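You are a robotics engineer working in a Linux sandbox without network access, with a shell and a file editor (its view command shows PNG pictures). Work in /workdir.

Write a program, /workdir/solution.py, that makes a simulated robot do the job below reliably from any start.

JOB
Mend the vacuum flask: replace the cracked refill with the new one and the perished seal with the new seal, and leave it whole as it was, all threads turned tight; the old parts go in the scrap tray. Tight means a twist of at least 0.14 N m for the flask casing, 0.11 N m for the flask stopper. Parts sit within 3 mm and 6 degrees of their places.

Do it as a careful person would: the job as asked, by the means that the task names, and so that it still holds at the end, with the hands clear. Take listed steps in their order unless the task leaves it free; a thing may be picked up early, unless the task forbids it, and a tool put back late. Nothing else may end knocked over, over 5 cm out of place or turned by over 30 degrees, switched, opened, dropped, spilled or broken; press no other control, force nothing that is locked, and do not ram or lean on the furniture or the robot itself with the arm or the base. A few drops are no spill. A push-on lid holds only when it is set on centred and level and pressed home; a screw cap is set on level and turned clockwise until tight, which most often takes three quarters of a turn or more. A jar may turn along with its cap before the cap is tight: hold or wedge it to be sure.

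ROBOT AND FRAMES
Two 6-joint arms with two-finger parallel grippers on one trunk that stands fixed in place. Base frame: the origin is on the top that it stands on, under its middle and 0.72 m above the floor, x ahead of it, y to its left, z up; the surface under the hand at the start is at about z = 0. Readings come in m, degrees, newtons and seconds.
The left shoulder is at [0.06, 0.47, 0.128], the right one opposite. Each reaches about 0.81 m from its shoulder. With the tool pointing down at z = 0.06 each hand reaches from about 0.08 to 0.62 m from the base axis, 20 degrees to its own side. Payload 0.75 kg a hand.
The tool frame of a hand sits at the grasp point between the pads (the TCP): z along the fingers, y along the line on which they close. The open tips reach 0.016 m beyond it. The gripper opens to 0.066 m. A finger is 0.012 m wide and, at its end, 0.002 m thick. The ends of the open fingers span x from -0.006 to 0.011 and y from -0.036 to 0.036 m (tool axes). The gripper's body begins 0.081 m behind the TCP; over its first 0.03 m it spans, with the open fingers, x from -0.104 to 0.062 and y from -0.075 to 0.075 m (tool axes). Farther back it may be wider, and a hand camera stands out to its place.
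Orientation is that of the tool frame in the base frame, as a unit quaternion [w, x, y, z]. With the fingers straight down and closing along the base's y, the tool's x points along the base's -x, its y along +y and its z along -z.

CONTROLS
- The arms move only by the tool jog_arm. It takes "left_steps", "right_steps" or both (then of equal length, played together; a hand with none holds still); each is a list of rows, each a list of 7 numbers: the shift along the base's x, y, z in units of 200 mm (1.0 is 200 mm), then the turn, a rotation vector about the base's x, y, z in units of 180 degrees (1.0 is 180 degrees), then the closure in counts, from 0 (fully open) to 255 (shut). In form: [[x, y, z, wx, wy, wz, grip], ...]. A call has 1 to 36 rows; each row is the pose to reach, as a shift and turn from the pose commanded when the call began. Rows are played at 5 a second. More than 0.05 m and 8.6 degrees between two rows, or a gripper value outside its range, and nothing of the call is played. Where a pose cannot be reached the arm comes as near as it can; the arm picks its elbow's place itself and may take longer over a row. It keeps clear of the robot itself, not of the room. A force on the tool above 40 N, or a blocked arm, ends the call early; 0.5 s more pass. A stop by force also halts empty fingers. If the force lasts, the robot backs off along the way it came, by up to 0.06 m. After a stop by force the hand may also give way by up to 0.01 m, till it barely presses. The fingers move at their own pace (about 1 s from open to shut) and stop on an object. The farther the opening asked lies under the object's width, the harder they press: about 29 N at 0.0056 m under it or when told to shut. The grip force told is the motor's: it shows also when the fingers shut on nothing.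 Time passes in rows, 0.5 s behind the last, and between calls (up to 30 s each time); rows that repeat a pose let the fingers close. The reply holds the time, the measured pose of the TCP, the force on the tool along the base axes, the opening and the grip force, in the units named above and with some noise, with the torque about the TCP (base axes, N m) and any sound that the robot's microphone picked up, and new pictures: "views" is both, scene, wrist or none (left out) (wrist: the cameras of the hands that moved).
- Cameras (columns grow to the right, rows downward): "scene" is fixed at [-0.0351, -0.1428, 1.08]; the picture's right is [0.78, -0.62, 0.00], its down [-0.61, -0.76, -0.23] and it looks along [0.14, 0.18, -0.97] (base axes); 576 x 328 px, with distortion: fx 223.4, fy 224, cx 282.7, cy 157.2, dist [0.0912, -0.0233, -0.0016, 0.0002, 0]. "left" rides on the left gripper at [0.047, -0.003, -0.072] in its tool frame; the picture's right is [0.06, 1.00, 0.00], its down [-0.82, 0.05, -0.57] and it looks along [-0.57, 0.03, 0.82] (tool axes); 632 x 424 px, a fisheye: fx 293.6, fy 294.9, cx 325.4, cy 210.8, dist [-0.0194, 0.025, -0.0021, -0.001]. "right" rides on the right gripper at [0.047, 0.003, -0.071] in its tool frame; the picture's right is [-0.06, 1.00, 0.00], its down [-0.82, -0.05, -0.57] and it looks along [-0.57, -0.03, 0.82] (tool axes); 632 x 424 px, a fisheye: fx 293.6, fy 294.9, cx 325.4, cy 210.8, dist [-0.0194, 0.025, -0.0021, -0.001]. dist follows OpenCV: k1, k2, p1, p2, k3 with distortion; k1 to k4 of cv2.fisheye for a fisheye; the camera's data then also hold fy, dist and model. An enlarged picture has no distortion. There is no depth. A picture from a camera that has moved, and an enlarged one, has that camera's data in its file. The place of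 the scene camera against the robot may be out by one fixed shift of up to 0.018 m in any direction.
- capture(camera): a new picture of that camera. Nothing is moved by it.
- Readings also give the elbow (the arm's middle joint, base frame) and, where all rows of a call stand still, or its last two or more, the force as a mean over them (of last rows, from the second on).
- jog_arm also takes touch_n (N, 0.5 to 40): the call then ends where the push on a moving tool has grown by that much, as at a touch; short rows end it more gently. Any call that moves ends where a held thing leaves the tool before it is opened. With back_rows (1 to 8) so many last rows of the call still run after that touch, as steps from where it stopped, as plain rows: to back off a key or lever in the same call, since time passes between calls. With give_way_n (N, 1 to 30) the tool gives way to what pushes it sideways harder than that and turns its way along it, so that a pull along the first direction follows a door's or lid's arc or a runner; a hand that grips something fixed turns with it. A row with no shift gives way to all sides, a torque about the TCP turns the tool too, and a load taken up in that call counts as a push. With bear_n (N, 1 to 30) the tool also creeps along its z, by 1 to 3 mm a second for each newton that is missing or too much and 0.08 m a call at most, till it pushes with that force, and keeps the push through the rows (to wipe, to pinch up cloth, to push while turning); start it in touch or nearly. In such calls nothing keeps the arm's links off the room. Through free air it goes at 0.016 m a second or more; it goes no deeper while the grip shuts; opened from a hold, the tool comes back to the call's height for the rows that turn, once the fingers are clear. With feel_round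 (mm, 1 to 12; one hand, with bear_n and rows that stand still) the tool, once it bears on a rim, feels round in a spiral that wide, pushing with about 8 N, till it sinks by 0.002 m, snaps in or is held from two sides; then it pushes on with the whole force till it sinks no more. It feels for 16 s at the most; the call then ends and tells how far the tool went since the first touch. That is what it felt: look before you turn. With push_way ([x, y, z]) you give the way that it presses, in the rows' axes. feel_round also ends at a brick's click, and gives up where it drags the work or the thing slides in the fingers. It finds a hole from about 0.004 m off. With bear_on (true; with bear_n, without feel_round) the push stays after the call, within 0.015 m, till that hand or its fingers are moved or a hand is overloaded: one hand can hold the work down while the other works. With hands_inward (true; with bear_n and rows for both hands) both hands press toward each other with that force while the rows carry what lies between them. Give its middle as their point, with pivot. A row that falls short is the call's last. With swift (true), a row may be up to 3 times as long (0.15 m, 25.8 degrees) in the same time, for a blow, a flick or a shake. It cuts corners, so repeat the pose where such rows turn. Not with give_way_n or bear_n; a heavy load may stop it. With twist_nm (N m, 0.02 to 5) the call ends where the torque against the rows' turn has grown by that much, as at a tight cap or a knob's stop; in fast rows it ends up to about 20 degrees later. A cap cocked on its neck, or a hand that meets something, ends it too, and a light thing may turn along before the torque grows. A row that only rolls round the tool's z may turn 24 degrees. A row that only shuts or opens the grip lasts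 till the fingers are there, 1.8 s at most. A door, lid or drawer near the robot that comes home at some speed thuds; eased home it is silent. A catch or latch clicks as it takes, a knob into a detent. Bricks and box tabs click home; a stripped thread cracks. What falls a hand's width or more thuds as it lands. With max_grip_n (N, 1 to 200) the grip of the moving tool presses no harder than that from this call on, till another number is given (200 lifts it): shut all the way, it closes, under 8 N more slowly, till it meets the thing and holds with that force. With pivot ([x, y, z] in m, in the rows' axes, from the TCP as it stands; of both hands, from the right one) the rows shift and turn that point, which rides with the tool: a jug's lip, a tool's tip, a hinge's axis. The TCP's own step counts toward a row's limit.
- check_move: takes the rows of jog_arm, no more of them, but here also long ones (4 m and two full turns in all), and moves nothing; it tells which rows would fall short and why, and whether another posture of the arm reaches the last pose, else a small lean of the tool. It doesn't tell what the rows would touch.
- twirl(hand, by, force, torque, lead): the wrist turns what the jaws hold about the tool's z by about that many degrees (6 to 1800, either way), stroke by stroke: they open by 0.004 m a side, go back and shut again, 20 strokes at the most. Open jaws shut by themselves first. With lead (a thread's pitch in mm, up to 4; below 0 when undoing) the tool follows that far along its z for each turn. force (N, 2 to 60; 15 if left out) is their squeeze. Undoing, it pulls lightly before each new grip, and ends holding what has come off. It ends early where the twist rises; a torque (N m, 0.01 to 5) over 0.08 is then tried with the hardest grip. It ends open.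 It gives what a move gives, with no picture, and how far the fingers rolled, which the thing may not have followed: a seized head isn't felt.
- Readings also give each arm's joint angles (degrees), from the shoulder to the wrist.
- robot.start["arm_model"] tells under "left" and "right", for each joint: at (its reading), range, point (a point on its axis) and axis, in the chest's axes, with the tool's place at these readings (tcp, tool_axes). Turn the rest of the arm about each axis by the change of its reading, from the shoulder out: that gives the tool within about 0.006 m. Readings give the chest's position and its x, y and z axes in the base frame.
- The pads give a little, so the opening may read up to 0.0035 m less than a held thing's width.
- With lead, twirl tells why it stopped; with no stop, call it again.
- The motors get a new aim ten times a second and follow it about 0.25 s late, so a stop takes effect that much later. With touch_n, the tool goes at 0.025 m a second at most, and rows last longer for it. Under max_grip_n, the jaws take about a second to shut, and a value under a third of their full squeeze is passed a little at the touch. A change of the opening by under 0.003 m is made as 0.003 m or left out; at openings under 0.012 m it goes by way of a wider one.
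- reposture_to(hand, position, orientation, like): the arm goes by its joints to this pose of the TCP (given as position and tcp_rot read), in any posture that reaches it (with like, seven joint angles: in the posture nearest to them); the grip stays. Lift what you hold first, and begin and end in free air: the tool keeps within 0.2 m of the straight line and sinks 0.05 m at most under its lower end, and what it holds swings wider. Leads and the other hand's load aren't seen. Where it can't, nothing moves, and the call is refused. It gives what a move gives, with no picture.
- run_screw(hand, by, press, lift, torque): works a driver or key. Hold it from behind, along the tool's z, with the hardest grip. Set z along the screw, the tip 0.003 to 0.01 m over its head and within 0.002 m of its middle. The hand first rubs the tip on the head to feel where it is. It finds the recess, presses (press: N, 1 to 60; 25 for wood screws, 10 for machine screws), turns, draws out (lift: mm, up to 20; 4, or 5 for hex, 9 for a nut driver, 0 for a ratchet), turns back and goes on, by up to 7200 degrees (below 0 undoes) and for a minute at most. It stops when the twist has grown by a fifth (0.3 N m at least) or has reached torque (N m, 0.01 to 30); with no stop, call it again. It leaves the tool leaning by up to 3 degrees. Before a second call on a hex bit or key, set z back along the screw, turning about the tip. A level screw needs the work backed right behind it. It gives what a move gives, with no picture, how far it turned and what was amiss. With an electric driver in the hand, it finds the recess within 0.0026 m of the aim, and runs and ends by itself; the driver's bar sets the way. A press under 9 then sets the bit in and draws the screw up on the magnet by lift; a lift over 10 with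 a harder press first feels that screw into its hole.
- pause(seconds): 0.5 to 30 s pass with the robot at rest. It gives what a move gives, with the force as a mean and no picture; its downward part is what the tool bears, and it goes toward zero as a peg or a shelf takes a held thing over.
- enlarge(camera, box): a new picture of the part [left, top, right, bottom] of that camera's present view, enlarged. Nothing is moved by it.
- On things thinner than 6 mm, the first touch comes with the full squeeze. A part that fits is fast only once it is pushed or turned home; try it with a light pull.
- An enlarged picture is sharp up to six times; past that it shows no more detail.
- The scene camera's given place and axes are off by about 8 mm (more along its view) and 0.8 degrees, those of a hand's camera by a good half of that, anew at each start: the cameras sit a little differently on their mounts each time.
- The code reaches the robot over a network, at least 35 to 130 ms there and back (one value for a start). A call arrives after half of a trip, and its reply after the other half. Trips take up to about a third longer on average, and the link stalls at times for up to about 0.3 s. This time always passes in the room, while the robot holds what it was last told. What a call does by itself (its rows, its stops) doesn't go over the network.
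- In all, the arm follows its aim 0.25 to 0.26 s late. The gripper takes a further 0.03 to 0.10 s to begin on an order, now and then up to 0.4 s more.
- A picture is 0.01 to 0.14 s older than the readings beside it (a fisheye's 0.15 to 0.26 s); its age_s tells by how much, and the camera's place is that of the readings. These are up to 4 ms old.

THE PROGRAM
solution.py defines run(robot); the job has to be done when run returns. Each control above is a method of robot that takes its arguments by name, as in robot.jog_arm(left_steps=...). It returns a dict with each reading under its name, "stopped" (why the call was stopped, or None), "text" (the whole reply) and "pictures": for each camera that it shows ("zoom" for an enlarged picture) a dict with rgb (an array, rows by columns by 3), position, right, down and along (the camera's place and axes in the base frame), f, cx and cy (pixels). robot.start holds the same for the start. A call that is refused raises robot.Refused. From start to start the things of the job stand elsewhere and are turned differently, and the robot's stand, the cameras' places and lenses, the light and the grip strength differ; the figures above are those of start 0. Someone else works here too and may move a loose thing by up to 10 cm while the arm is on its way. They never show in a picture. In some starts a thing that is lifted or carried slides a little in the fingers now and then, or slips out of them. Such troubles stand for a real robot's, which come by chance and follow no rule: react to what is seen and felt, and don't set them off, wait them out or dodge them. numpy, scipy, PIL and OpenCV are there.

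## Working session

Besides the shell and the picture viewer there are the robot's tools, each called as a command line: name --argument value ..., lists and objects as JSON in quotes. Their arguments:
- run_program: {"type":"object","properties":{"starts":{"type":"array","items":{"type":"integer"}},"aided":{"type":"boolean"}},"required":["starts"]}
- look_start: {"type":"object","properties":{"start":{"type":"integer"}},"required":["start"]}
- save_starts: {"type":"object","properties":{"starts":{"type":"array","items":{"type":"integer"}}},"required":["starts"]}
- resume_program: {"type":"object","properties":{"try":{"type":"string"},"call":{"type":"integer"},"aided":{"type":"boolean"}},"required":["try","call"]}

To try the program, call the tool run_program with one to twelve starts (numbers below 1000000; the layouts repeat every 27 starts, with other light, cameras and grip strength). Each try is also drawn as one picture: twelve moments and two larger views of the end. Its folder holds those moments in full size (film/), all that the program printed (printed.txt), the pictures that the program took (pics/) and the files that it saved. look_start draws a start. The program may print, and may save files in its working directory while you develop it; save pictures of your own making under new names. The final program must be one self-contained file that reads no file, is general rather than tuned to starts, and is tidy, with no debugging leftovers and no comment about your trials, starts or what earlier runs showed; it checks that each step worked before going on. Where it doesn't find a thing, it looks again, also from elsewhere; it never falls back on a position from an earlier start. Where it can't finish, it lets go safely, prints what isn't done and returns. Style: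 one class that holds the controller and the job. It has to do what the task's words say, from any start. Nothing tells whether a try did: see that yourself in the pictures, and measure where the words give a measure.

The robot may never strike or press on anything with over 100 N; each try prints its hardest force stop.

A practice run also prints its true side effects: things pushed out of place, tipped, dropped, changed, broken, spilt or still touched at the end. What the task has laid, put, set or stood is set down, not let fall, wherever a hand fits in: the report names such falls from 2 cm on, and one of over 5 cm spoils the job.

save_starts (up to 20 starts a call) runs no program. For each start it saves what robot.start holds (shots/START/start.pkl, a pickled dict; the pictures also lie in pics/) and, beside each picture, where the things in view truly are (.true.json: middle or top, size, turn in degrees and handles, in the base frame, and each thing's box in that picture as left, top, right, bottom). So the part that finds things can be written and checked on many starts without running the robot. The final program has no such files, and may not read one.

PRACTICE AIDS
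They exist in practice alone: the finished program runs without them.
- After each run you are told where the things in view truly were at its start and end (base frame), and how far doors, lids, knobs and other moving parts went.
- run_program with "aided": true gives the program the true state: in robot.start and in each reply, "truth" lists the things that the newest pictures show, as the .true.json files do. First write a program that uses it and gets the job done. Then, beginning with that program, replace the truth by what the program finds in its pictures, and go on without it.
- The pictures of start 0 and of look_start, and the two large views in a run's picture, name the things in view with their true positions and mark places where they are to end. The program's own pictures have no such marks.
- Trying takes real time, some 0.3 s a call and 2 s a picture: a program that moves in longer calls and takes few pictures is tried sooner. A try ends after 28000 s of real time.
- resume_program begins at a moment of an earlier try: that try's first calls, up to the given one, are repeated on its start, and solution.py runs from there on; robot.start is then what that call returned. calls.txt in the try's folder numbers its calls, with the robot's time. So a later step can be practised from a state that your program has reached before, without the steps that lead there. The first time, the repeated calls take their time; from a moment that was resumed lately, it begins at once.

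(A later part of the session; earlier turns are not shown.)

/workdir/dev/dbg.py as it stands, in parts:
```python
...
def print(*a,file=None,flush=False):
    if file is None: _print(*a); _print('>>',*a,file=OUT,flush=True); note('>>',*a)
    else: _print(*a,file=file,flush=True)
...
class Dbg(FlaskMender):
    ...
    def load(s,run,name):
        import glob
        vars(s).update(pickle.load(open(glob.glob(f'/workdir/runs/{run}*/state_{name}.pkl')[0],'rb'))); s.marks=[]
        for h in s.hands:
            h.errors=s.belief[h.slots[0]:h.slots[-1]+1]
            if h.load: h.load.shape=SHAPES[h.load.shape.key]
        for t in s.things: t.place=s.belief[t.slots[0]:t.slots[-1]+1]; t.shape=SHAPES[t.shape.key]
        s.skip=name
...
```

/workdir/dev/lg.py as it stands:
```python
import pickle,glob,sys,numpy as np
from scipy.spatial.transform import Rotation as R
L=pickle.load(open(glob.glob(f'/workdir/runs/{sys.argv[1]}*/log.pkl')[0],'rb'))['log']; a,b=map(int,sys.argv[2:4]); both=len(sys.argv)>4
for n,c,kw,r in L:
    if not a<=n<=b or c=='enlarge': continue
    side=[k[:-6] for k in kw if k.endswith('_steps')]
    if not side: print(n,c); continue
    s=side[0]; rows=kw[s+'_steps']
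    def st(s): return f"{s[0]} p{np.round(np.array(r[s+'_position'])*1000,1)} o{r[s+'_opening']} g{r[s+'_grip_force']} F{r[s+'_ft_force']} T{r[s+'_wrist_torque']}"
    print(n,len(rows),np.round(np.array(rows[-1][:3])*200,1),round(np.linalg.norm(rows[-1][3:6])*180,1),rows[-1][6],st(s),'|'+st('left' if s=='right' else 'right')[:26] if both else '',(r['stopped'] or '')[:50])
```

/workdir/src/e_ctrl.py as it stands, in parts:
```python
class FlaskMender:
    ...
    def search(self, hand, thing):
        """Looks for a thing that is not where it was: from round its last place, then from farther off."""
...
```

```bash
cd /workdir; cat > dev/o.sh <<'E'
#!/bin/bash
# brief logs of a batch
cd /workdir; for d in runs/$1_start*; do echo "#### ${d##*/}"; grep -v "^>> The \(casing is tight\|flask is mended\)\|surprise" $d/out.txt | cut -c1-${2:-170}; done
E
chmod +x dev/o.sh; dev/o.sh 043 210
```

```text
#### 043_start10
   [201] load r sees CASING 0.94 off [ 0.4 -0.8  4.3] tilt [-0.5  0.7] was [0.  1.4]
   [502] travel ended off [-1.  4. -9.  2.  5.  0.] at [ 59.  25.  36.   4. 121. -87.]
| look_around 42, grip_flask 125, unscrew_casing 191, park_casing 221, pull_old_seal 266, scrap_old_refi 292, scrap_old_seal 346, fit_new_refill 414, fit_new_seal 480, put_casing_on 542, tighten_casing 615, fin
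#### 043_start2
>> unscrew_casing: a hand has lost the flask
   [205] at stroke < unscrew_casing
   [218] fit l FLASK 0.38 off [2.3 0.4 2.1] tilt [-0.9  0.5]
   [218] fit l FLASK 0.63 off [  6.1 -10.8   6.9] tilt [ 0.1 -1.2]
   [239] route left gap -15 to [186.2  52.1 233.1]
   [242] fit l FLASK 0.29 off [-2.  -0.1  0.1] tilt [0.4 0.6]
>> unscrew_casing: a hand has lost the flask
   [275] at stroke < unscrew_casing
   [287] fit l FLASK 0.33 off [3.  1.8 1.3] tilt [-0.9  0.3]
   [287] fit l FLASK 0.65 off [  8.2 -12.8   1.7] tilt [ 0.4 -2.2]
   [338] route left gap -14 to [189.   49.5 233.1]
   [341] fit l FLASK 0.39 off [-1.6  1.1  1.4] tilt [ 1.6 -0.1]
>> unscrew_casing: a hand has lost the flask
   [355] at stroke < unscrew_casing
   [368] fit l FLASK 0.42 off [ 2.9 -4.4 -3.8] tilt [-0.  -0.7]
   [368] fit l FLASK 0.44 off [ 2.5 -8.6 -1.8] tilt [ 0.3 -1.5]
>> Looking for the flask.
   !! [397] jog_arm ['stopped in row 12 (left hand): the held thing left the tool; the commanded pose is now the measured one']
>> unscrew_casing: stopped in row 12 (left hand): the held thing left the tool; the commanded pose is now the measured one
   [397] at play < roll < stroke < unscrew_casing
>> Not done: unscrew_casing, park_casing, pull_old_seal, scrap_old_refill, scrap_old_seal, fit_new_refill, fit_new_seal, put_casing_on, tighten_casing, finish
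| look_around 42, grip_flask 125 | calls 404 t 577.2
#### 043_start3
   [101] route left gap -11 to [174.4 -80.1  48. ]
   !! [103] REFUSED reposture_to it found no way there; nothing moved
>> grip_flask: it found no way there; nothing moved
   [103] at _answer < call < call < call < cross_over < travel < travel < take_from_side < grip_flask
   ~~ [308] cracked refill moved [0.078, 0.192, 0.028] [0.074, 0.208, 0.028] tilt 90
   [350] travel ended off [-1.  2. -5.  2.  7. -1.] at [ 82.   1. 110.   2.  72.   1.]
   [449] fit r UNSEALED 0.63 off [-0.  -0.1  1.2] tilt [-0.1 -0.2]
>> fit_new_seal: the new seal doesn't go onto the neck
   [471] at fit_new_seal
>> fit_new_seal: the new seal doesn't go onto the neck
   [481] at fit_new_seal
>> fit_new_seal: the new seal doesn't go onto the neck
   [493] at fit_new_seal
>> fit_new_seal: the new seal doesn't go onto the neck
   [502] at fit_new_seal
| look_around 42, grip_flask 148, unscrew_casing 204, park_casing 233, pull_old_seal 285, scrap_old_refi 311, scrap_old_seal 370, fit_new_refill 443 | calls 502 t 659.9
#### 043_start5
   [102] route left gap -10 to [257.6 -30.2  48. ]
   [210] load r sees CASING 0.86 off [1.6 3.1 6.1] tilt [-0.7  0.7] was [0.1 1.7]
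   [459] travel ended off [ 1.  4. -6. -1.  6.  1.] at [ 60.  17.  71.  -0.  96. -61.]
   [461] load r sees NEW_SEAL 0.68 off [-0.  -1.3 -0.3] tilt [0.5 4.1] was [0.6 3.7]
   [538] travel ended off [-1.  4. -8.  3.  4.  0.] at [ 56.  27.  32.   3. 121. -98.]
   !! [678] REFUSED jog_arm row 1 steps farther than a row can; nothing moved
>> finish: row 1 steps farther than a row can; nothing moved
   [678] at _answer < call < call < call < play < travel < travel < park < finish
   [687] route right gap -5 to [ 311.2 -121.4  233. ]
   [708] route right gap -21 to [ 311.4 -121.6  233. ]
| look_around 42, grip_flask 117, unscrew_casing 200, park_casing 230, pull_old_seal 274, scrap_old_refi 299, scrap_old_seal 363, fit_new_refill 430, fit_new_seal 520, put_casing_on 571, tighten_casing 646, fin
#### 043_start7
   [64] load l sees FLASK 0.60 off [3.1 0.4 0.6] tilt [-2.1  1.4] was [-0.9  1.3]
   [64] load l sees FLASK 0.56 off [ 4.5  0.2 -8.3] tilt [-2.7  1.4] was [-0.9  1.3]
   [195] load l sees CASING 0.89 off [ 0.3 -1.3  6.6] tilt [-0.  -0.9] was [-0.1 -1.1]
   [380] load l sees REFILL 0.69 off [ 0.1  0.9 -1.5] tilt [0.2 2.3] was [0.2 1.1]
   [384] load r sees REFILL 0.72 off [-3.1  4.  -1.5] tilt [ 0.1 -0.3] was [-0.2 -0.1]
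   [387] load r sees REFILL 0.78 off [-0.4  3.9 -6.6] tilt [-0.1 -0.3] was [-0.  -0.1]
   [427] load l sees NEW_SEAL 1.00 off [ 0.9  1.2 -4.8] tilt [0.7 1.9] was [0.7 0.2]
   [525] load r sees CASING 0.99 off [-3.5  3.6 -2.8] tilt [ 0.6 -0.6] was [ 0.4 -0.2]
| look_around 42, grip_flask 119, unscrew_casing 185, park_casing 215, pull_old_seal 254, scrap_old_refi 281, scrap_old_seal 338, fit_new_refill 405, fit_new_seal 485, put_casing_on 540, tighten_casing 640, fin
#### 043_start8
   [600] route left gap -6 to [201.7 173.1 233. ]
| look_around 42, grip_flask 114, unscrew_casing 183, park_casing 215, pull_old_seal 259, scrap_old_refi 285, scrap_old_seal 346, fit_new_refill 417, fit_new_seal 475, put_casing_on 536, tighten_casing 672, fin
```

```bash
cd /workdir; cat > dev/m2.sh <<'E'
#!/bin/bash
# detailed log between call numbers
cd /workdir; python3 - "$@" <<'P'
import sys,re,glob
run,a,b=sys.argv[1],int(sys.argv[2]),int(sys.argv[3]); T=len(sys.argv)>4; n=0; tb=False
for l in open(glob.glob(f'runs/{run}/more.txt')[0]):
    m=re.search(r'\[(\d+)\]',l[:16])
    if m: n=int(m.group(1)); tb=False
    if l.startswith('Traceback'): tb=True
    if a<=n<=b and not tb and 'peak' not in l and (T or not l.startswith('   T ')): print(l.rstrip()[:170])
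P
E
chmod +x dev/m2.sh; dev/m2.sh 043_start2 95 206 T; python3 dev/lg.py 043_start2 126 205 b | cut -c1-165 | awk '$2>5 || $2=="pause" || NR>62'
```

```text
   [112] fit r FLASK 0.91 off [-1.3  2.1  2.7] tilt [0.8 0.1]
   [119] fit r FLASK 0.85 off [-0.7  0.3  0.5] tilt [ 0.  -0.1]
[123] grip r p=[175.7  44.7  12.1] z=[10.8 48.2] F=[0.1, -3.2, 2.3] T=[0.22, -0.03, -0.07] o=0.0609 gf=33.4
   [125] casing edge 24.1
== saved grip_flask at call 125 t=177.9
   T flask foot [0.172, 0.041, 0.018] yaw 102.0 tilt 0 [0.0, 0.036]
   T new refill [-0.003, 0.104, 0.073] yaw 82.0 tilt 0 [0.0, 0.145]
   T new seal [0.122, 0.237, 0.006] yaw 69.0 tilt 0 [0.0, 0.012]
   T flask casing [0.172, 0.041, 0.103] yaw 102.0 tilt 0 [0.024, 0.182]
   T flask cup [0.173, 0.041, 0.179] yaw 102.0 tilt 0 [0.155, 0.203]
   [195] casing edge 29.3
>> unscrew_casing: a hand has lost the flask
   [205] at stroke < unscrew_casing
[205]  l p=[176.7  50.5 134.8] z=[1. 3.] F=[-1.9, 15.5, 5.6] T=[0.05, 0.23, -0.44] o=0.051 gf=30.7
[205]  r p=[183.6  38.   13.3] z=[11.7 48. ] F=[0.0, -15.3, 4.5] T=[1.85, -0.24, 0.42] o=0.0609 gf=32.5
   T flask foot [0.18, 0.034, 0.019] yaw 104.0 tilt 3 [0.0, 0.039]
   T new refill [-0.003, 0.104, 0.073] yaw 82.0 tilt 0 [0.0, 0.145]
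   T new seal [0.122, 0.237, 0.006] yaw 69.0 tilt 0 [0.0, 0.012]
   T flask casing [0.18, 0.03, 0.11] yaw 170.0 tilt 3 [0.03, 0.191]
   T flask cup [0.18, 0.026, 0.186] yaw 175.0 tilt 3 [0.16, 0.212]
127 6 [-1.7  2.4 -6.5] 35.0 0 l p[163.2  37.5 151.2] o0.066 g0.1 F[-0.3, -0.3, -0.7] T[-0.16, -0.07, -0.01] |r p[192.6  24.2  20.5] o0. 
131 14 [0. 0. 0.] 70.0 255 l p[165.2  38.6 152.7] o0.0605 g32.0 F[-1.2, 1.9, -0.9] T[0.04, 0.12, -0.08] |r p[192.   25.5  21.1] o0. 
133 11 [-1.6 -1.7  0.1] 70.1 0 l p[163.7  37.3 154.1] o0.066 g0.0 F[-1.3, 5.7, -1.4] T[-0.15, -0.09, 0.06] |r p[192.2  25.4  20.8] o0. 
135 14 [0. 0. 0.] 70.0 255 l p[166.9  36.6 153.6] o0.0609 g32.9 F[0.8, 0.8, 2.2] T[0.02, 0.13, -0.08] |r p[192.8  25.5  20.8] o0. 
137 11 [-0.2  1.1 -1. ] 69.4 0 l p[163.6  36.3 151.8] o0.066 g0.1 F[-0.4, 1.1, -0.7] T[-0.15, -0.05, 0.04] |r p[192.9  25.5  20.6] o0. 
141 14 [0. 0. 0.] 70.0 255 l p[162.3  40.4 155.1] o0.0609 g32.6 F[-0.9, 4.1, -1.5] T[-0.32, 0.28, -0.06] |r p[191.1  26.8  21.3] o0. 
144 11 [  3.1  -2.6 -10.2] 70.0 0 l p[164.2  36.6 151.6] o0.066 g0.1 F[-1.1, 4.4, -1.6] T[-0.11, -0.05, 0.01] |r p[192.   22.5  20.4] o0. 
147 14 [0. 0. 0.] 70.0 255 l p[162.2  39.1 155.6] o0.0602 g32.6 F[-0.6, 3.4, -7.1] T[-0.44, 0.52, -0.07] |r p[191.7  22.9  22.7] o0. 
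150 11 [ 1.2 -2.1 -4.4] 70.1 0 l p[163.7  37.2 156.6] o0.066 g0.1 F[-1.7, 5.4, -2.1] T[-0.12, -0.09, 0.01] |r p[193.2  23.8  20.7] o0. 
153 14 [0. 0. 0.] 70.0 255 l p[163.1  38.3 151.9] o0.0605 g32.4 F[-1.0, 3.9, -0.2] T[-0.46, 0.41, -0.01] |r p[191.9  25.6  21. ] o0. 
155 11 [ 1.7 -1.8  0.3] 69.9 0 l p[163.4  37.5 153.6] o0.066 g0.1 F[0.0, 2.4, -0.3] T[0.11, -0.03, 0.01] |r p[192.5  25.2  20.2] o0. 
161 14 [0. 0. 0.] 70.0 255 l p[163.9  37.7 157.4] o0.0609 g32.5 F[-0.6, 4.5, -11.3] T[-0.5, 0.38, -0.01] |r p[192.3  27.8  23.7] o0. 
164 11 [ 2.5  1.6 -8.6] 69.6 0 l p[164.1  36.4 157. ] o0.066 g0.0 F[-0.7, 3.4, -1.0] T[-0.14, -0.08, -0.01] |r p[192.4  23.   20.5] o0. 
169 14 [0. 0. 0.] 70.0 255 l p[162.6  38.2 155.6] o0.0612 g32.1 F[-0.3, 4.8, -9.2] T[-0.45, 0.52, -0.05] |r p[192.6  23.5  24.1] o0. 
172 11 [ 0.3  0.2 -5.9] 69.8 0 l p[164.7  36.1 154.7] o0.066 g0.1 F[-0.2, 1.3, -1.2] T[-0.14, -0.1, 0.01] |r p[193.5  24.9  20.3] o0. 
176 14 [0. 0. 0.] 70.0 255 l p[162.8  39.6 155.7] o0.0609 g32.3 F[-0.9, 5.7, -9.6] T[-0.38, 0.46, 0.0] |r p[191.2  27.9  22.4] o0. 
179 11 [ 0.2 -1.5 -5.6] 70.4 0 l p[163.8  36.8 157.3] o0.066 g0.1 F[-1.5, 4.4, -1.6] T[-0.15, -0.1, 0.02] |r p[192.6  23.5  20.3] o0. 
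182 14 [0. 0. 0.] 70.0 255 l p[163.6  38.3 151. ] o0.0605 g32.8 F[0.6, 0.8, 0.1] T[-0.14, 0.49, -0.08] |r p[192.5  23.4  21.1] o0. 
184 11 [ 1.4 -0.7  1.7] 70.2 0 l p[164.2  38.3 150.9] o0.066 g0.3 F[-0.7, 4.8, -2.3] T[-0.11, -0.09, 0.03] |r p[192.8  22.3  20.5] o0. 
186 14 [0. 0. 0.] 70.0 255 l p[164.5  37.2 152. ] o0.0605 g32.9 F[-1.0, 4.7, 0.0] T[-0.34, 0.37, -0.02] |r p[193.   22.3  21.1] o0. 
188 1 [-2.7  4.7 -4.3] 0.2 255 r p[193.8  23.1  20.5] o0.0609 g32.5 F[-1.8, -4.7, 5.2] T[0.01, 0.04, 0.04] |l p[165.6  36.9 153.9] o0. 
189 11 [ 0.1  0.5 -1.2] 69.8 0 l p[164.7  35.8 151.4] o0.066 g0.0 F[-0.2, -1.0, -0.3] T[-0.03, -0.01, 0.02] |r p[193.7  23.7  20.2] o0. 
190 1 [-1.1  1.2  1.2] 1.8 0 l p[164.9  36.5 149.4] o0.066 g0.2 F[0.6, -6.2, 0.8] T[0.17, 0.1, -0.03] |r p[193.7  23.8  20.2] o0. 
191 1 [-0.2  0.7  3.3] 1.0 0 l p[164.6  37.3 150.4] o0.066 g0.1 F[1.7, -6.3, 1.2] T[0.11, 0.08, 0.01] |r p[193.7  23.9  20.2] o0. 
192 14 [0. 0. 0.] 70.0 255 l p[161.7  39.3 153.4] o0.0605 g32.7 F[-0.4, 4.2, -7.9] T[-0.46, 0.37, -0.02] |r p[191.6  26.8  22.5] o0. 
193 5 [ 0.  0. 18.] 0.0 255 l p[162.4  41.3 162.5] o0.0605 g32.1 F[-1.2, 4.7, -16.6] T[-0.29, 0.2, -0.04] |r p[192.1  31.6  31.3] o0. 
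194 pause
196 5 [  0.   0. -18.] 0.0 255 l p[164.4  37.9 153.9] o0.0605 g32.3 F[1.0, -4.1, -2.2] T[0.03, 0.43, 0.06] |r p[193.2  27.4  22.8] o0. 
197 2 [0. 0. 0.] 0.0 0 l p[164.5  37.9 153.7] o0.066 g0.0 F[1.6, -2.7, -0.2] T[0.0, 0.07, 0.01] |r p[193.1  26.3  20.6] o0. 
198 1 [-0.6 -5.   2.6] 0.6 255 r p[192.7  23.1  20.5] o0.0609 g32.5 F[0.6, 5.3, 1.6] T[0.03, 0.05, -0.03] |l p[164.5  37.9 153.8] o0. 
199 11 [ 1.2 -0.3  2.8] 69.9 0 l p[164.1  38.5 152.3] o0.066 g0.0 F[0.1, -1.1, -2.5] T[-0.08, -0.1, -0.02] |r p[192.6  22.6  20.5] o0. 
200 1 [-0.5 -1.5  0.3] 2.2 0 l p[164.7  36.2 153.6] o0.066 g0.0 F[0.8, -4.9, 0.6] T[0.15, 0.05, -0.01] |r p[192.4  22.6  20.2] o0. 
201 14 [0. 0. 0.] 70.0 255 l p[162.1  37.3 160. ] o0.0602 g32.9 F[-1.4, 5.1, -2.3] T[-0.23, 0.09, -0.02] |r p[192.4  22.1  20.3] o0. 
202 2 [0. 0. 0.] 0.0 0 l p[163.9  37.7 159.9] o0.066 g0.1 F[-0.4, 3.3, -0.6] T[-0.09, -0.05, -0.02] |r p[192.6  22.   20.1] o0. 
203 11 [ 1.8 -0.3 -7.2] 69.5 0 l p[165.6  35.7 156.5] o0.066 g0.1 F[-1.1, 2.1, 0.7] T[-0.1, -0.06, 0.0] |r p[192.6  21.7  20.1] o0. 
204 1 [-2.   1.4 -2. ] 1.7 0 l p[164.9  37.6 150.6] o0.066 g0.1 F[0.9, -3.9, 1.4] T[0.1, 0.04, 0.03] |r p[192.6  21.7  20.1] o0. 
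205 14 [0. 0. 0.] 70.0 255 l p[167.6  47.  151.9] o0.051 g30.7 F[-1.9, 15.5, 5.6] T[0.05, 0.23, -0.44] |r p[200.   16.9  21.6] o0. 
```

```bash
cd /workdir; dev/m2.sh 043_start3 370 472 T; python3 - <<'P'
import pickle,numpy as np
L=pickle.load(open('/workdir/runs/043_start3/log.pkl','rb'))['log']
last=None
for n,c,kw,r in L:
    if 370<=n<=502:
        t={x['name']:x for x in r.get('truth') or []}
        now=[(k,t[k]['centre'],t[k]['tilt']) for k in ('flask foot',) if k in t]
        if now and now!=last: print(n,c,[k for k in kw if 'steps' in k],r.get('left_position'),r.get('right_position'),now); last=now
P
```

```text
   [373] fit r FOOT 0.91 off [-0.3 -1.6  1.2] tilt [ 0.6 -0.6]
   [379] fit l FOOT 0.90 off [-0.7  0.4  1.5] tilt [-0.1  0. ]
   [387] fit l FOOT 0.92 off [-0.2  0.6  0. ] tilt [ 0.1 -0.1]
[397] grip l p=[ 192.8 -159.1   12.8] z=[ 10.5 -48.5] F=[0.3, -1.0, -0.3] T=[-0.07, -0.02, -0.06] o=0.0606 gf=32.3
   [399] fit l FOOT 0.94 off [1.8 0.1 0.8] tilt [-0.1  0.2]
   [402] fit r REFILL 0.78 off [-0.6  2.2 -0.7] tilt [0.2 0.1]
   [406] fit r REFILL 0.81 off [-0.3  0.2 -0.7] tilt [ 0. -0.]
[412] grip r p=[ -18.2 -315.4   88.3] z=[-0.3 -0.2] F=[-1.0, 1.2, 6.0] T=[-0.08, -0.09, -0.01] o=0.0456 gf=19.3
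   [413] route right gap 4 to [ 190.5 -156.   148.6]
   [416] load r sees REFILL 0.76 off [-0.5  0.9 -0.1] tilt [ 1.  -1.5] was [ 0.6 -0.9]
   [419] load l sees REFILL 0.94 off [-1.9 -0.1 -2.3] tilt [0.1 0.2] was [ 0.  -0.1]
   [422] load l sees REFILL 0.97 off [0.1 0.  0.4] tilt [0. 0.] was [-0.   0.1]
[436] pushed False off [ 0.4  2.2 -0.6] r p=[ 193.3 -156.9  107. ] z=[0.2 0.2] F=[0.8, 0.2, 10.7] T=[-0.28, 0.03, 0.01] o=0.0456 gf=18.8
   [443] fit r UNSEALED 0.67 off [ 2.9 -2.4  3.6] tilt [-0.1 -0.8]
== saved fit_new_refill at call 443 t=587.4
   T flask foot [0.194, -0.163, 0.027] yaw -137.0 tilt 1 [0.009, 0.046]
   T new refill [0.194, -0.163, 0.094] yaw 43.0 tilt 1 [0.021, 0.167]
   T new seal [0.13, -0.303, 0.006] yaw 87.0 tilt 0 [0.0, 0.012]
   T flask casing [0.312, -0.162, 0.079] yaw 153.0 tilt 0 [0.0, 0.158]
   T flask cup [0.312, -0.162, 0.155] yaw 153.0 tilt 0 [0.131, 0.179]
   T cracked refill [0.074, 0.208, 0.028] yaw -78.0 tilt 90 [0.002, 0.053]
   T perished seal [0.088, 0.147, 0.01] yaw 47.0 tilt 0 [0.004, 0.016]
   [446] fit r UNSEALED 0.70 off [ 0.1 -0.5  1.3] tilt [-0.3 -0.1]
   [449] fit r UNSEALED 0.63 off [-0.  -0.1  1.2] tilt [-0.1 -0.2]
   [452] fit r NEW_SEAL 0.85 off [ 0.4 -1.6 -2.4] tilt [0.4 1.1]
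   [456] fit r NEW_SEAL 0.83 off [ 0.4  0.2 -0.9] tilt [0.3 0.3]
[460] grip r p=[ 115.4 -298.     5.9] z=[ 0.1 -0.4] F=[0.5, 0.8, 1.7] T=[-0.11, 0.01, 0.03] o=0.0096 gf=16.2
   [464] load r sees NEW_SEAL 0.77 off [ 0.3 -2.8 -0.2] tilt [ 0.1 -1. ] was [-0.1 -1.1]
[471] pushed True off [-0.4 -3.1  9.6] r p=[ 175.8 -161.4  165. ] z=[ 0.3 -0.8] F=[0.0, -0.7, 1.2] T=[0.19, 0.03, 0.0] o=0.0096 gf=16.3
>> fit_new_seal: the new seal doesn't go onto the neck
   [471] at fit_new_seal
[471]  l p=[ 191.  -159.2   18.9] z=[ 10.3 -48.6] F=[0.0, -1.0, -4.4] T=[0.26, 0.01, -0.02] o=0.0606 gf=32.5
[471]  r p=[ 175.8 -161.4  165. ] z=[ 0.3 -0.8] F=[0.0, -0.7, 1.2] T=[0.19, 0.03, 0.0] o=0.0096 gf=16.3
   T flask foot [0.194, -0.162, 0.026] yaw -137.0 tilt 1 [0.007, 0.044]
   T new refill [0.194, -0.165, 0.093] yaw 43.0 tilt 2 [0.019, 0.166]
   T new seal [0.193, -0.167, 0.166] yaw 94.0 tilt 1 [0.16, 0.173]
   T flask casing [0.312, -0.162, 0.079] yaw 153.0 tilt 0 [0.0, 0.158]
   T flask cup [0.312, -0.162, 0.155] yaw 153.0 tilt 0 [0.131, 0.179]
   T cracked refill [0.074, 0.208, 0.028] yaw -78.0 tilt 90 [0.002, 0.053]
   T perished seal [0.088, 0.147, 0.01] yaw 47.0 tilt 0 [0.004, 0.016]
   [472] route right gap -4 to [ 176.1 -158.3  186.4]
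370 jog_arm ['left_steps'] [0.0976, 0.1378, 0.0549] [0.2222, -0.4089, 0.3491] [('flask foot', [0.192, -0.162, 0.018], 0)]
397 jog_arm ['left_steps'] [0.1871, -0.1539, 0.0265] [0.22, -0.4102, 0.3341] [('flask foot', [0.193, -0.162, 0.019], 0)]
399 enlarge [] None None [('flask foot', [0.194, -0.162, 0.019], 0)]
400 jog_arm ['right_steps'] [0.1873, -0.1549, 0.0292] [-0.0012, -0.3157, 0.1922] [('flask foot', [0.194, -0.163, 0.021], 0)]
401 pause [] [0.1874, -0.155, 0.0297] [-0.0011, -0.3158, 0.1921] [('flask foot', [0.194, -0.163, 0.022], 0)]
404 jog_arm ['right_steps'] [0.1875, -0.1553, 0.0303] [-0.0053, -0.3134, 0.1763] [('flask foot', [0.194, -0.163, 0.023], 1)]
407 jog_arm ['right_steps'] [0.1876, -0.1555, 0.0312] [-0.0053, -0.3135, 0.1759] [('flask foot', [0.194, -0.163, 0.024], 1)]
410 jog_arm ['right_steps'] [0.1876, -0.1559, 0.0325] [-0.0056, -0.315, 0.1231] [('flask foot', [0.194, -0.164, 0.025], 1)]
412 jog_arm ['right_steps'] [0.1878, -0.1559, 0.0335] [-0.0042, -0.3148, 0.1045] [('flask foot', [0.194, -0.164, 0.026], 1)]
414 jog_arm ['right_steps'] [0.1879, -0.1566, 0.035] [0.1981, -0.1619, 0.1698] [('flask foot', [0.194, -0.164, 0.027], 1)]
415 pause [] [0.1879, -0.1567, 0.0353] [0.1979, -0.1621, 0.1689] [('flask foot', [0.194, -0.164, 0.028], 1)]
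423 jog_arm ['right_steps'] [0.1879, -0.1566, 0.0362] [0.2024, -0.1676, 0.1566] [('flask foot', [0.194, -0.164, 0.029], 1)]
428 jog_arm ['right_steps'] [0.1879, -0.1567, 0.0367] [0.202, -0.1681, 0.1401] [('flask foot', [0.194, -0.165, 0.029], 1)]
432 jog_arm ['right_steps'] [0.1881, -0.1567, 0.0371] [0.2021, -0.1683, 0.1298] [('flask foot', [0.194, -0.165, 0.03], 1)]
433 jog_arm ['right_steps'] [0.1882, -0.1563, 0.0365] [0.2025, -0.1677, 0.1273] [('flask foot', [0.194, -0.164, 0.029], 1)]
434 jog_arm ['right_steps'] [0.1879, -0.1559, 0.0356] [0.2022, -0.1674, 0.1262] [('flask foot', [0.194, -0.164, 0.028], 1)]
435 jog_arm ['right_steps'] [0.1877, -0.155, 0.0345] [0.2027, -0.167, 0.1248] [('flask foot', [0.194, -0.163, 0.027], 0)]
436 jog_arm ['right_steps'] [0.1877, -0.1541, 0.0325] [0.2025, -0.1657, 0.1227] [('flask foot', [0.194, -0.162, 0.025], 0)]
437 jog_arm ['right_steps'] [0.1877, -0.1541, 0.0338] [0.2021, -0.1672, 0.1175] [('flask foot', [0.194, -0.162, 0.026], 0)]
439 jog_arm ['right_steps'] [0.1877, -0.1548, 0.0344] [0.2022, -0.166, 0.1742] [('flask foot', [0.194, -0.163, 0.027], 0)]
441 jog_arm ['right_steps'] [0.1877, -0.155, 0.0349] [0.203, -0.165, 0.2029] [('flask foot', [0.194, -0.163, 0.027], 1)]
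444 jog_arm ['right_steps'] [0.1878, -0.1554, 0.0354] [0.1903, -0.1683, 0.2089] [('flask foot', [0.194, -0.163, 0.028], 1)]
450 jog_arm ['right_steps'] [0.1878, -0.1556, 0.0366] [0.1257, -0.3034, 0.0633] [('flask foot', [0.194, -0.164, 0.029], 1)]
457 jog_arm ['right_steps'] [0.1877, -0.1559, 0.0372] [0.1243, -0.306, 0.0419] [('flask foot', [0.194, -0.164, 0.03], 1)]
466 jog_arm ['right_steps'] [0.1875, -0.1556, 0.0367] [0.1876, -0.1675, 0.1879] [('flask foot', [0.194, -0.163, 0.029], 1)]
467 jog_arm ['right_steps'] [0.1866, -0.1552, 0.036] [0.1868, -0.1681, 0.1863] [('flask foot', [0.193, -0.163, 0.028], 1)]
468 jog_arm ['right_steps'] [0.1867, -0.1552, 0.0358] [0.1873, -0.1687, 0.1864] [('flask foot', [0.193, -0.163, 0.028], 0)]
469 jog_arm ['right_steps'] [0.1874, -0.1548, 0.0351] [0.1877, -0.1688, 0.1843] [('flask foot', [0.194, -0.162, 0.027], 0)]
470 jog_arm ['right_steps'] [0.1875, -0.1542, 0.0335] [0.1876, -0.1685, 0.182] [('flask foot', [0.194, -0.162, 0.026], 1)]
473 jog_arm ['right_steps'] [0.1878, -0.1554, 0.0359] [0.1896, -0.1682, 0.1998] [('flask foot', [0.194, -0.163, 0.028], 0)]
476 jog_arm ['right_steps'] [0.1875, -0.1557, 0.0364] [0.1883, -0.1685, 0.1896] [('flask foot', [0.194, -0.163, 0.029], 0)]
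477 jog_arm ['right_steps'] [0.1875, -0.1558, 0.0366] [0.1882, -0.1686, 0.1867] [('flask foot', [0.194, -0.164, 0.029], 0)]
478 jog_arm ['right_steps'] [0.1882, -0.1556, 0.0364] [0.1879, -0.1685, 0.1841] [('flask foot', [0.194, -0.163, 0.029], 0)]
479 jog_arm ['right_steps'] [0.1882, -0.1554, 0.036] [0.1874, -0.1684, 0.1837] [('flask foot', [0.194, -0.163, 0.028], 0)]
480 jog_arm ['right_steps'] [0.1878, -0.1547, 0.0342] [0.1872, -0.1681, 0.1816] [('flask foot', [0.194, -0.162, 0.027], 1)]
481 jog_arm ['right_steps'] [0.1875, -0.1547, 0.0341] [0.1867, -0.1684, 0.1814] [('flask foot', [0.194, -0.162, 0.026], 1)]
482 pause [] [0.1874, -0.1548, 0.0342] [0.1867, -0.1686, 0.1814] [('flask foot', [0.194, -0.163, 0.027], 1)]
483 jog_arm ['right_steps'] [0.1873, -0.1558, 0.0362] [0.1889, -0.1678, 0.1997] [('flask foot', [0.194, -0.164, 0.029], 0)]
486 jog_arm ['right_steps'] [0.1872, -0.1561, 0.0367] [0.1886, -0.1701, 0.1882] [('flask foot', [0.193, -0.164, 0.029], 0)]
487 jog_arm ['right_steps'] [0.1872, -0.1563, 0.0369] [0.1869, -0.1682, 0.1868] [('flask foot', [0.194, -0.164, 0.029], 0)]
488 jog_arm ['right_steps'] [0.1871, -0.1564, 0.037] [0.1874, -0.1692, 0.1873] [('flask foot', [0.193, -0.164, 0.029], 0)]
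489 jog_arm ['right_steps'] [0.1871, -0.1565, 0.0372] [0.1875, -0.1692, 0.187] [('flask foot', [0.193, -0.164, 0.03], 0)]
490 jog_arm ['right_steps'] [0.1874, -0.1565, 0.0373] [0.1885, -0.1687, 0.185] [('flask foot', [0.194, -0.164, 0.03], 0)]
491 jog_arm ['right_steps'] [0.188, -0.1556, 0.0364] [0.1885, -0.1681, 0.184] [('flask foot', [0.194, -0.164, 0.029], 0)]
492 jog_arm ['right_steps'] [0.1878, -0.1546, 0.034] [0.1882, -0.1686, 0.181] [('flask foot', [0.194, -0.162, 0.026], 1)]
493 jog_arm ['right_steps'] [0.1869, -0.1547, 0.0341] [0.1872, -0.1695, 0.1811] [('flask foot', [0.193, -0.162, 0.026], 1)]
494 pause [] [0.1869, -0.1548, 0.0342] [0.1872, -0.1694, 0.1812] [('flask foot', [0.193, -0.163, 0.026], 1)]
495 jog_arm ['right_steps'] [0.1872, -0.1556, 0.0361] [0.1881, -0.1653, 0.1972] [('flask foot', [0.194, -0.164, 0.028], 0)]
496 pause [] [0.1872, -0.1557, 0.0364] [0.1879, -0.1657, 0.1967] [('flask foot', [0.194, -0.164, 0.029], 0)]
498 jog_arm ['right_steps'] [0.1871, -0.1559, 0.0366] [0.188, -0.1688, 0.188] [('flask foot', [0.193, -0.164, 0.029], 0)]
501 jog_arm ['right_steps'] [0.1878, -0.1559, 0.0369] [0.1872, -0.1685, 0.1836] [('flask foot', [0.194, -0.164, 0.029], 0)]
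```

```bash
cd /workdir; python3 - <<'P'
import pickle,numpy as np
for run,side,a,b in (('043_start3','left',100,128),('043_start5','left',100,106),('043_start5','left',668,680),('043_start5','left',709,714)):
  L=pickle.load(open(f'/workdir/runs/{run}/log.pkl','rb'))['log']; print(run)
  for n,c,kw,r in L:
    if a<=n<=b and (side+'_steps' in kw and len(kw[side+'_steps'])>3 or c=='reposture_to' or n==a):
        print(n,c,len(kw.get(side+'_steps',[])),r.get(side+'_position'),r.get(side+'_joint angles'))
P
python3 - <<'P'
import pickle,glob,numpy as np
import sys; sys.path.insert(0,'/workdir')
for f in sorted(glob.glob('/workdir/runs/04[23]*/log.pkl')):
    L=pickle.load(open(f,'rb'))['log']
    print(f[14:-8],[ (s,min(r[s+'_joint angles'][5] for n,c,kw,r in L if s+'_joint angles' in r)) for s in ('left','right')],[n for n,c,kw,r in L if c=='reposture_to'])
P
```

```text
043_start3
100 jog_arm 0 [0.2187, 0.4011, 0.3353] [23.3, -30.9, 0.0, 97.5, 0.2, 113.3, -66.7]
102 jog_arm 18 [0.1688, -0.0693, 0.2366] [78.9, 5.6, 0.0, 101.4, -4.4, 12.1, 2.8]
043_start5
100 jog_arm 0 [0.2183, 0.4015, 0.336] [23.4, -30.8, 0.0, 97.3, 0.0, 113.6, -66.6]
103 jog_arm 20 [0.2273, -0.0298, 0.1866] [73.2, 5.4, 0.0, 109.8, -32.1, 8.6, 40.4]
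104 reposture_to 0 [0.2201, -0.0415, 0.1386] [72.5, 11.3, 0.0, 113.9, -2.7, -5.4, 10.0]
105 jog_arm 4 [0.2543, -0.0095, 0.0444] [72.5, 21.7, 0.0, 120.6, 31.1, -23.5, -18.3]
043_start5
668 jog_arm 2 [0.2925, -0.0876, 0.0239] [70.4, 35.5, 0.0, 99.9, 32.1, -17.5, -22.8]
677 reposture_to 0 [0.2316, -0.056, 0.1637] [72.1, 11.7, 0.0, 105.3, -2.7, 6.4, 11.3]
043_start5
709 jog_arm 0 [0.2295, -0.0574, 0.2519] [72.0, 6.3, 0.0, 95.2, 1.7, 21.3, 6.3]
713 jog_arm 18 [0.2134, 0.3994, 0.3474] [21.3, -30.4, 0.0, 94.7, 3.2, 116.0, -66.3]
042_start27 [('left', -47.4), ('right', 45.8)] [102, 239, 321, 795]
042_start4 [('left', -44.5), ('right', 43.8)] [99, 258, 342, 759]
043_start10 [('left', -44.9), ('right', 50.9)] [110, 271, 352, 653]
043_start2 [('left', 73.7), ('right', -31.2)] [109]
043_start3 [('left', -43.5), ('right', 47.9)] [132, 290, 376]
043_start5 [('left', -45.8), ('right', 23.7)] [104, 279, 369, 677]
043_start7 [('left', 46.7), ('right', -51.5)] [98, 259, 344, 676]
043_start8 [('left', 47.8), ('right', -44.3)] [102, 264, 352, 704]
```

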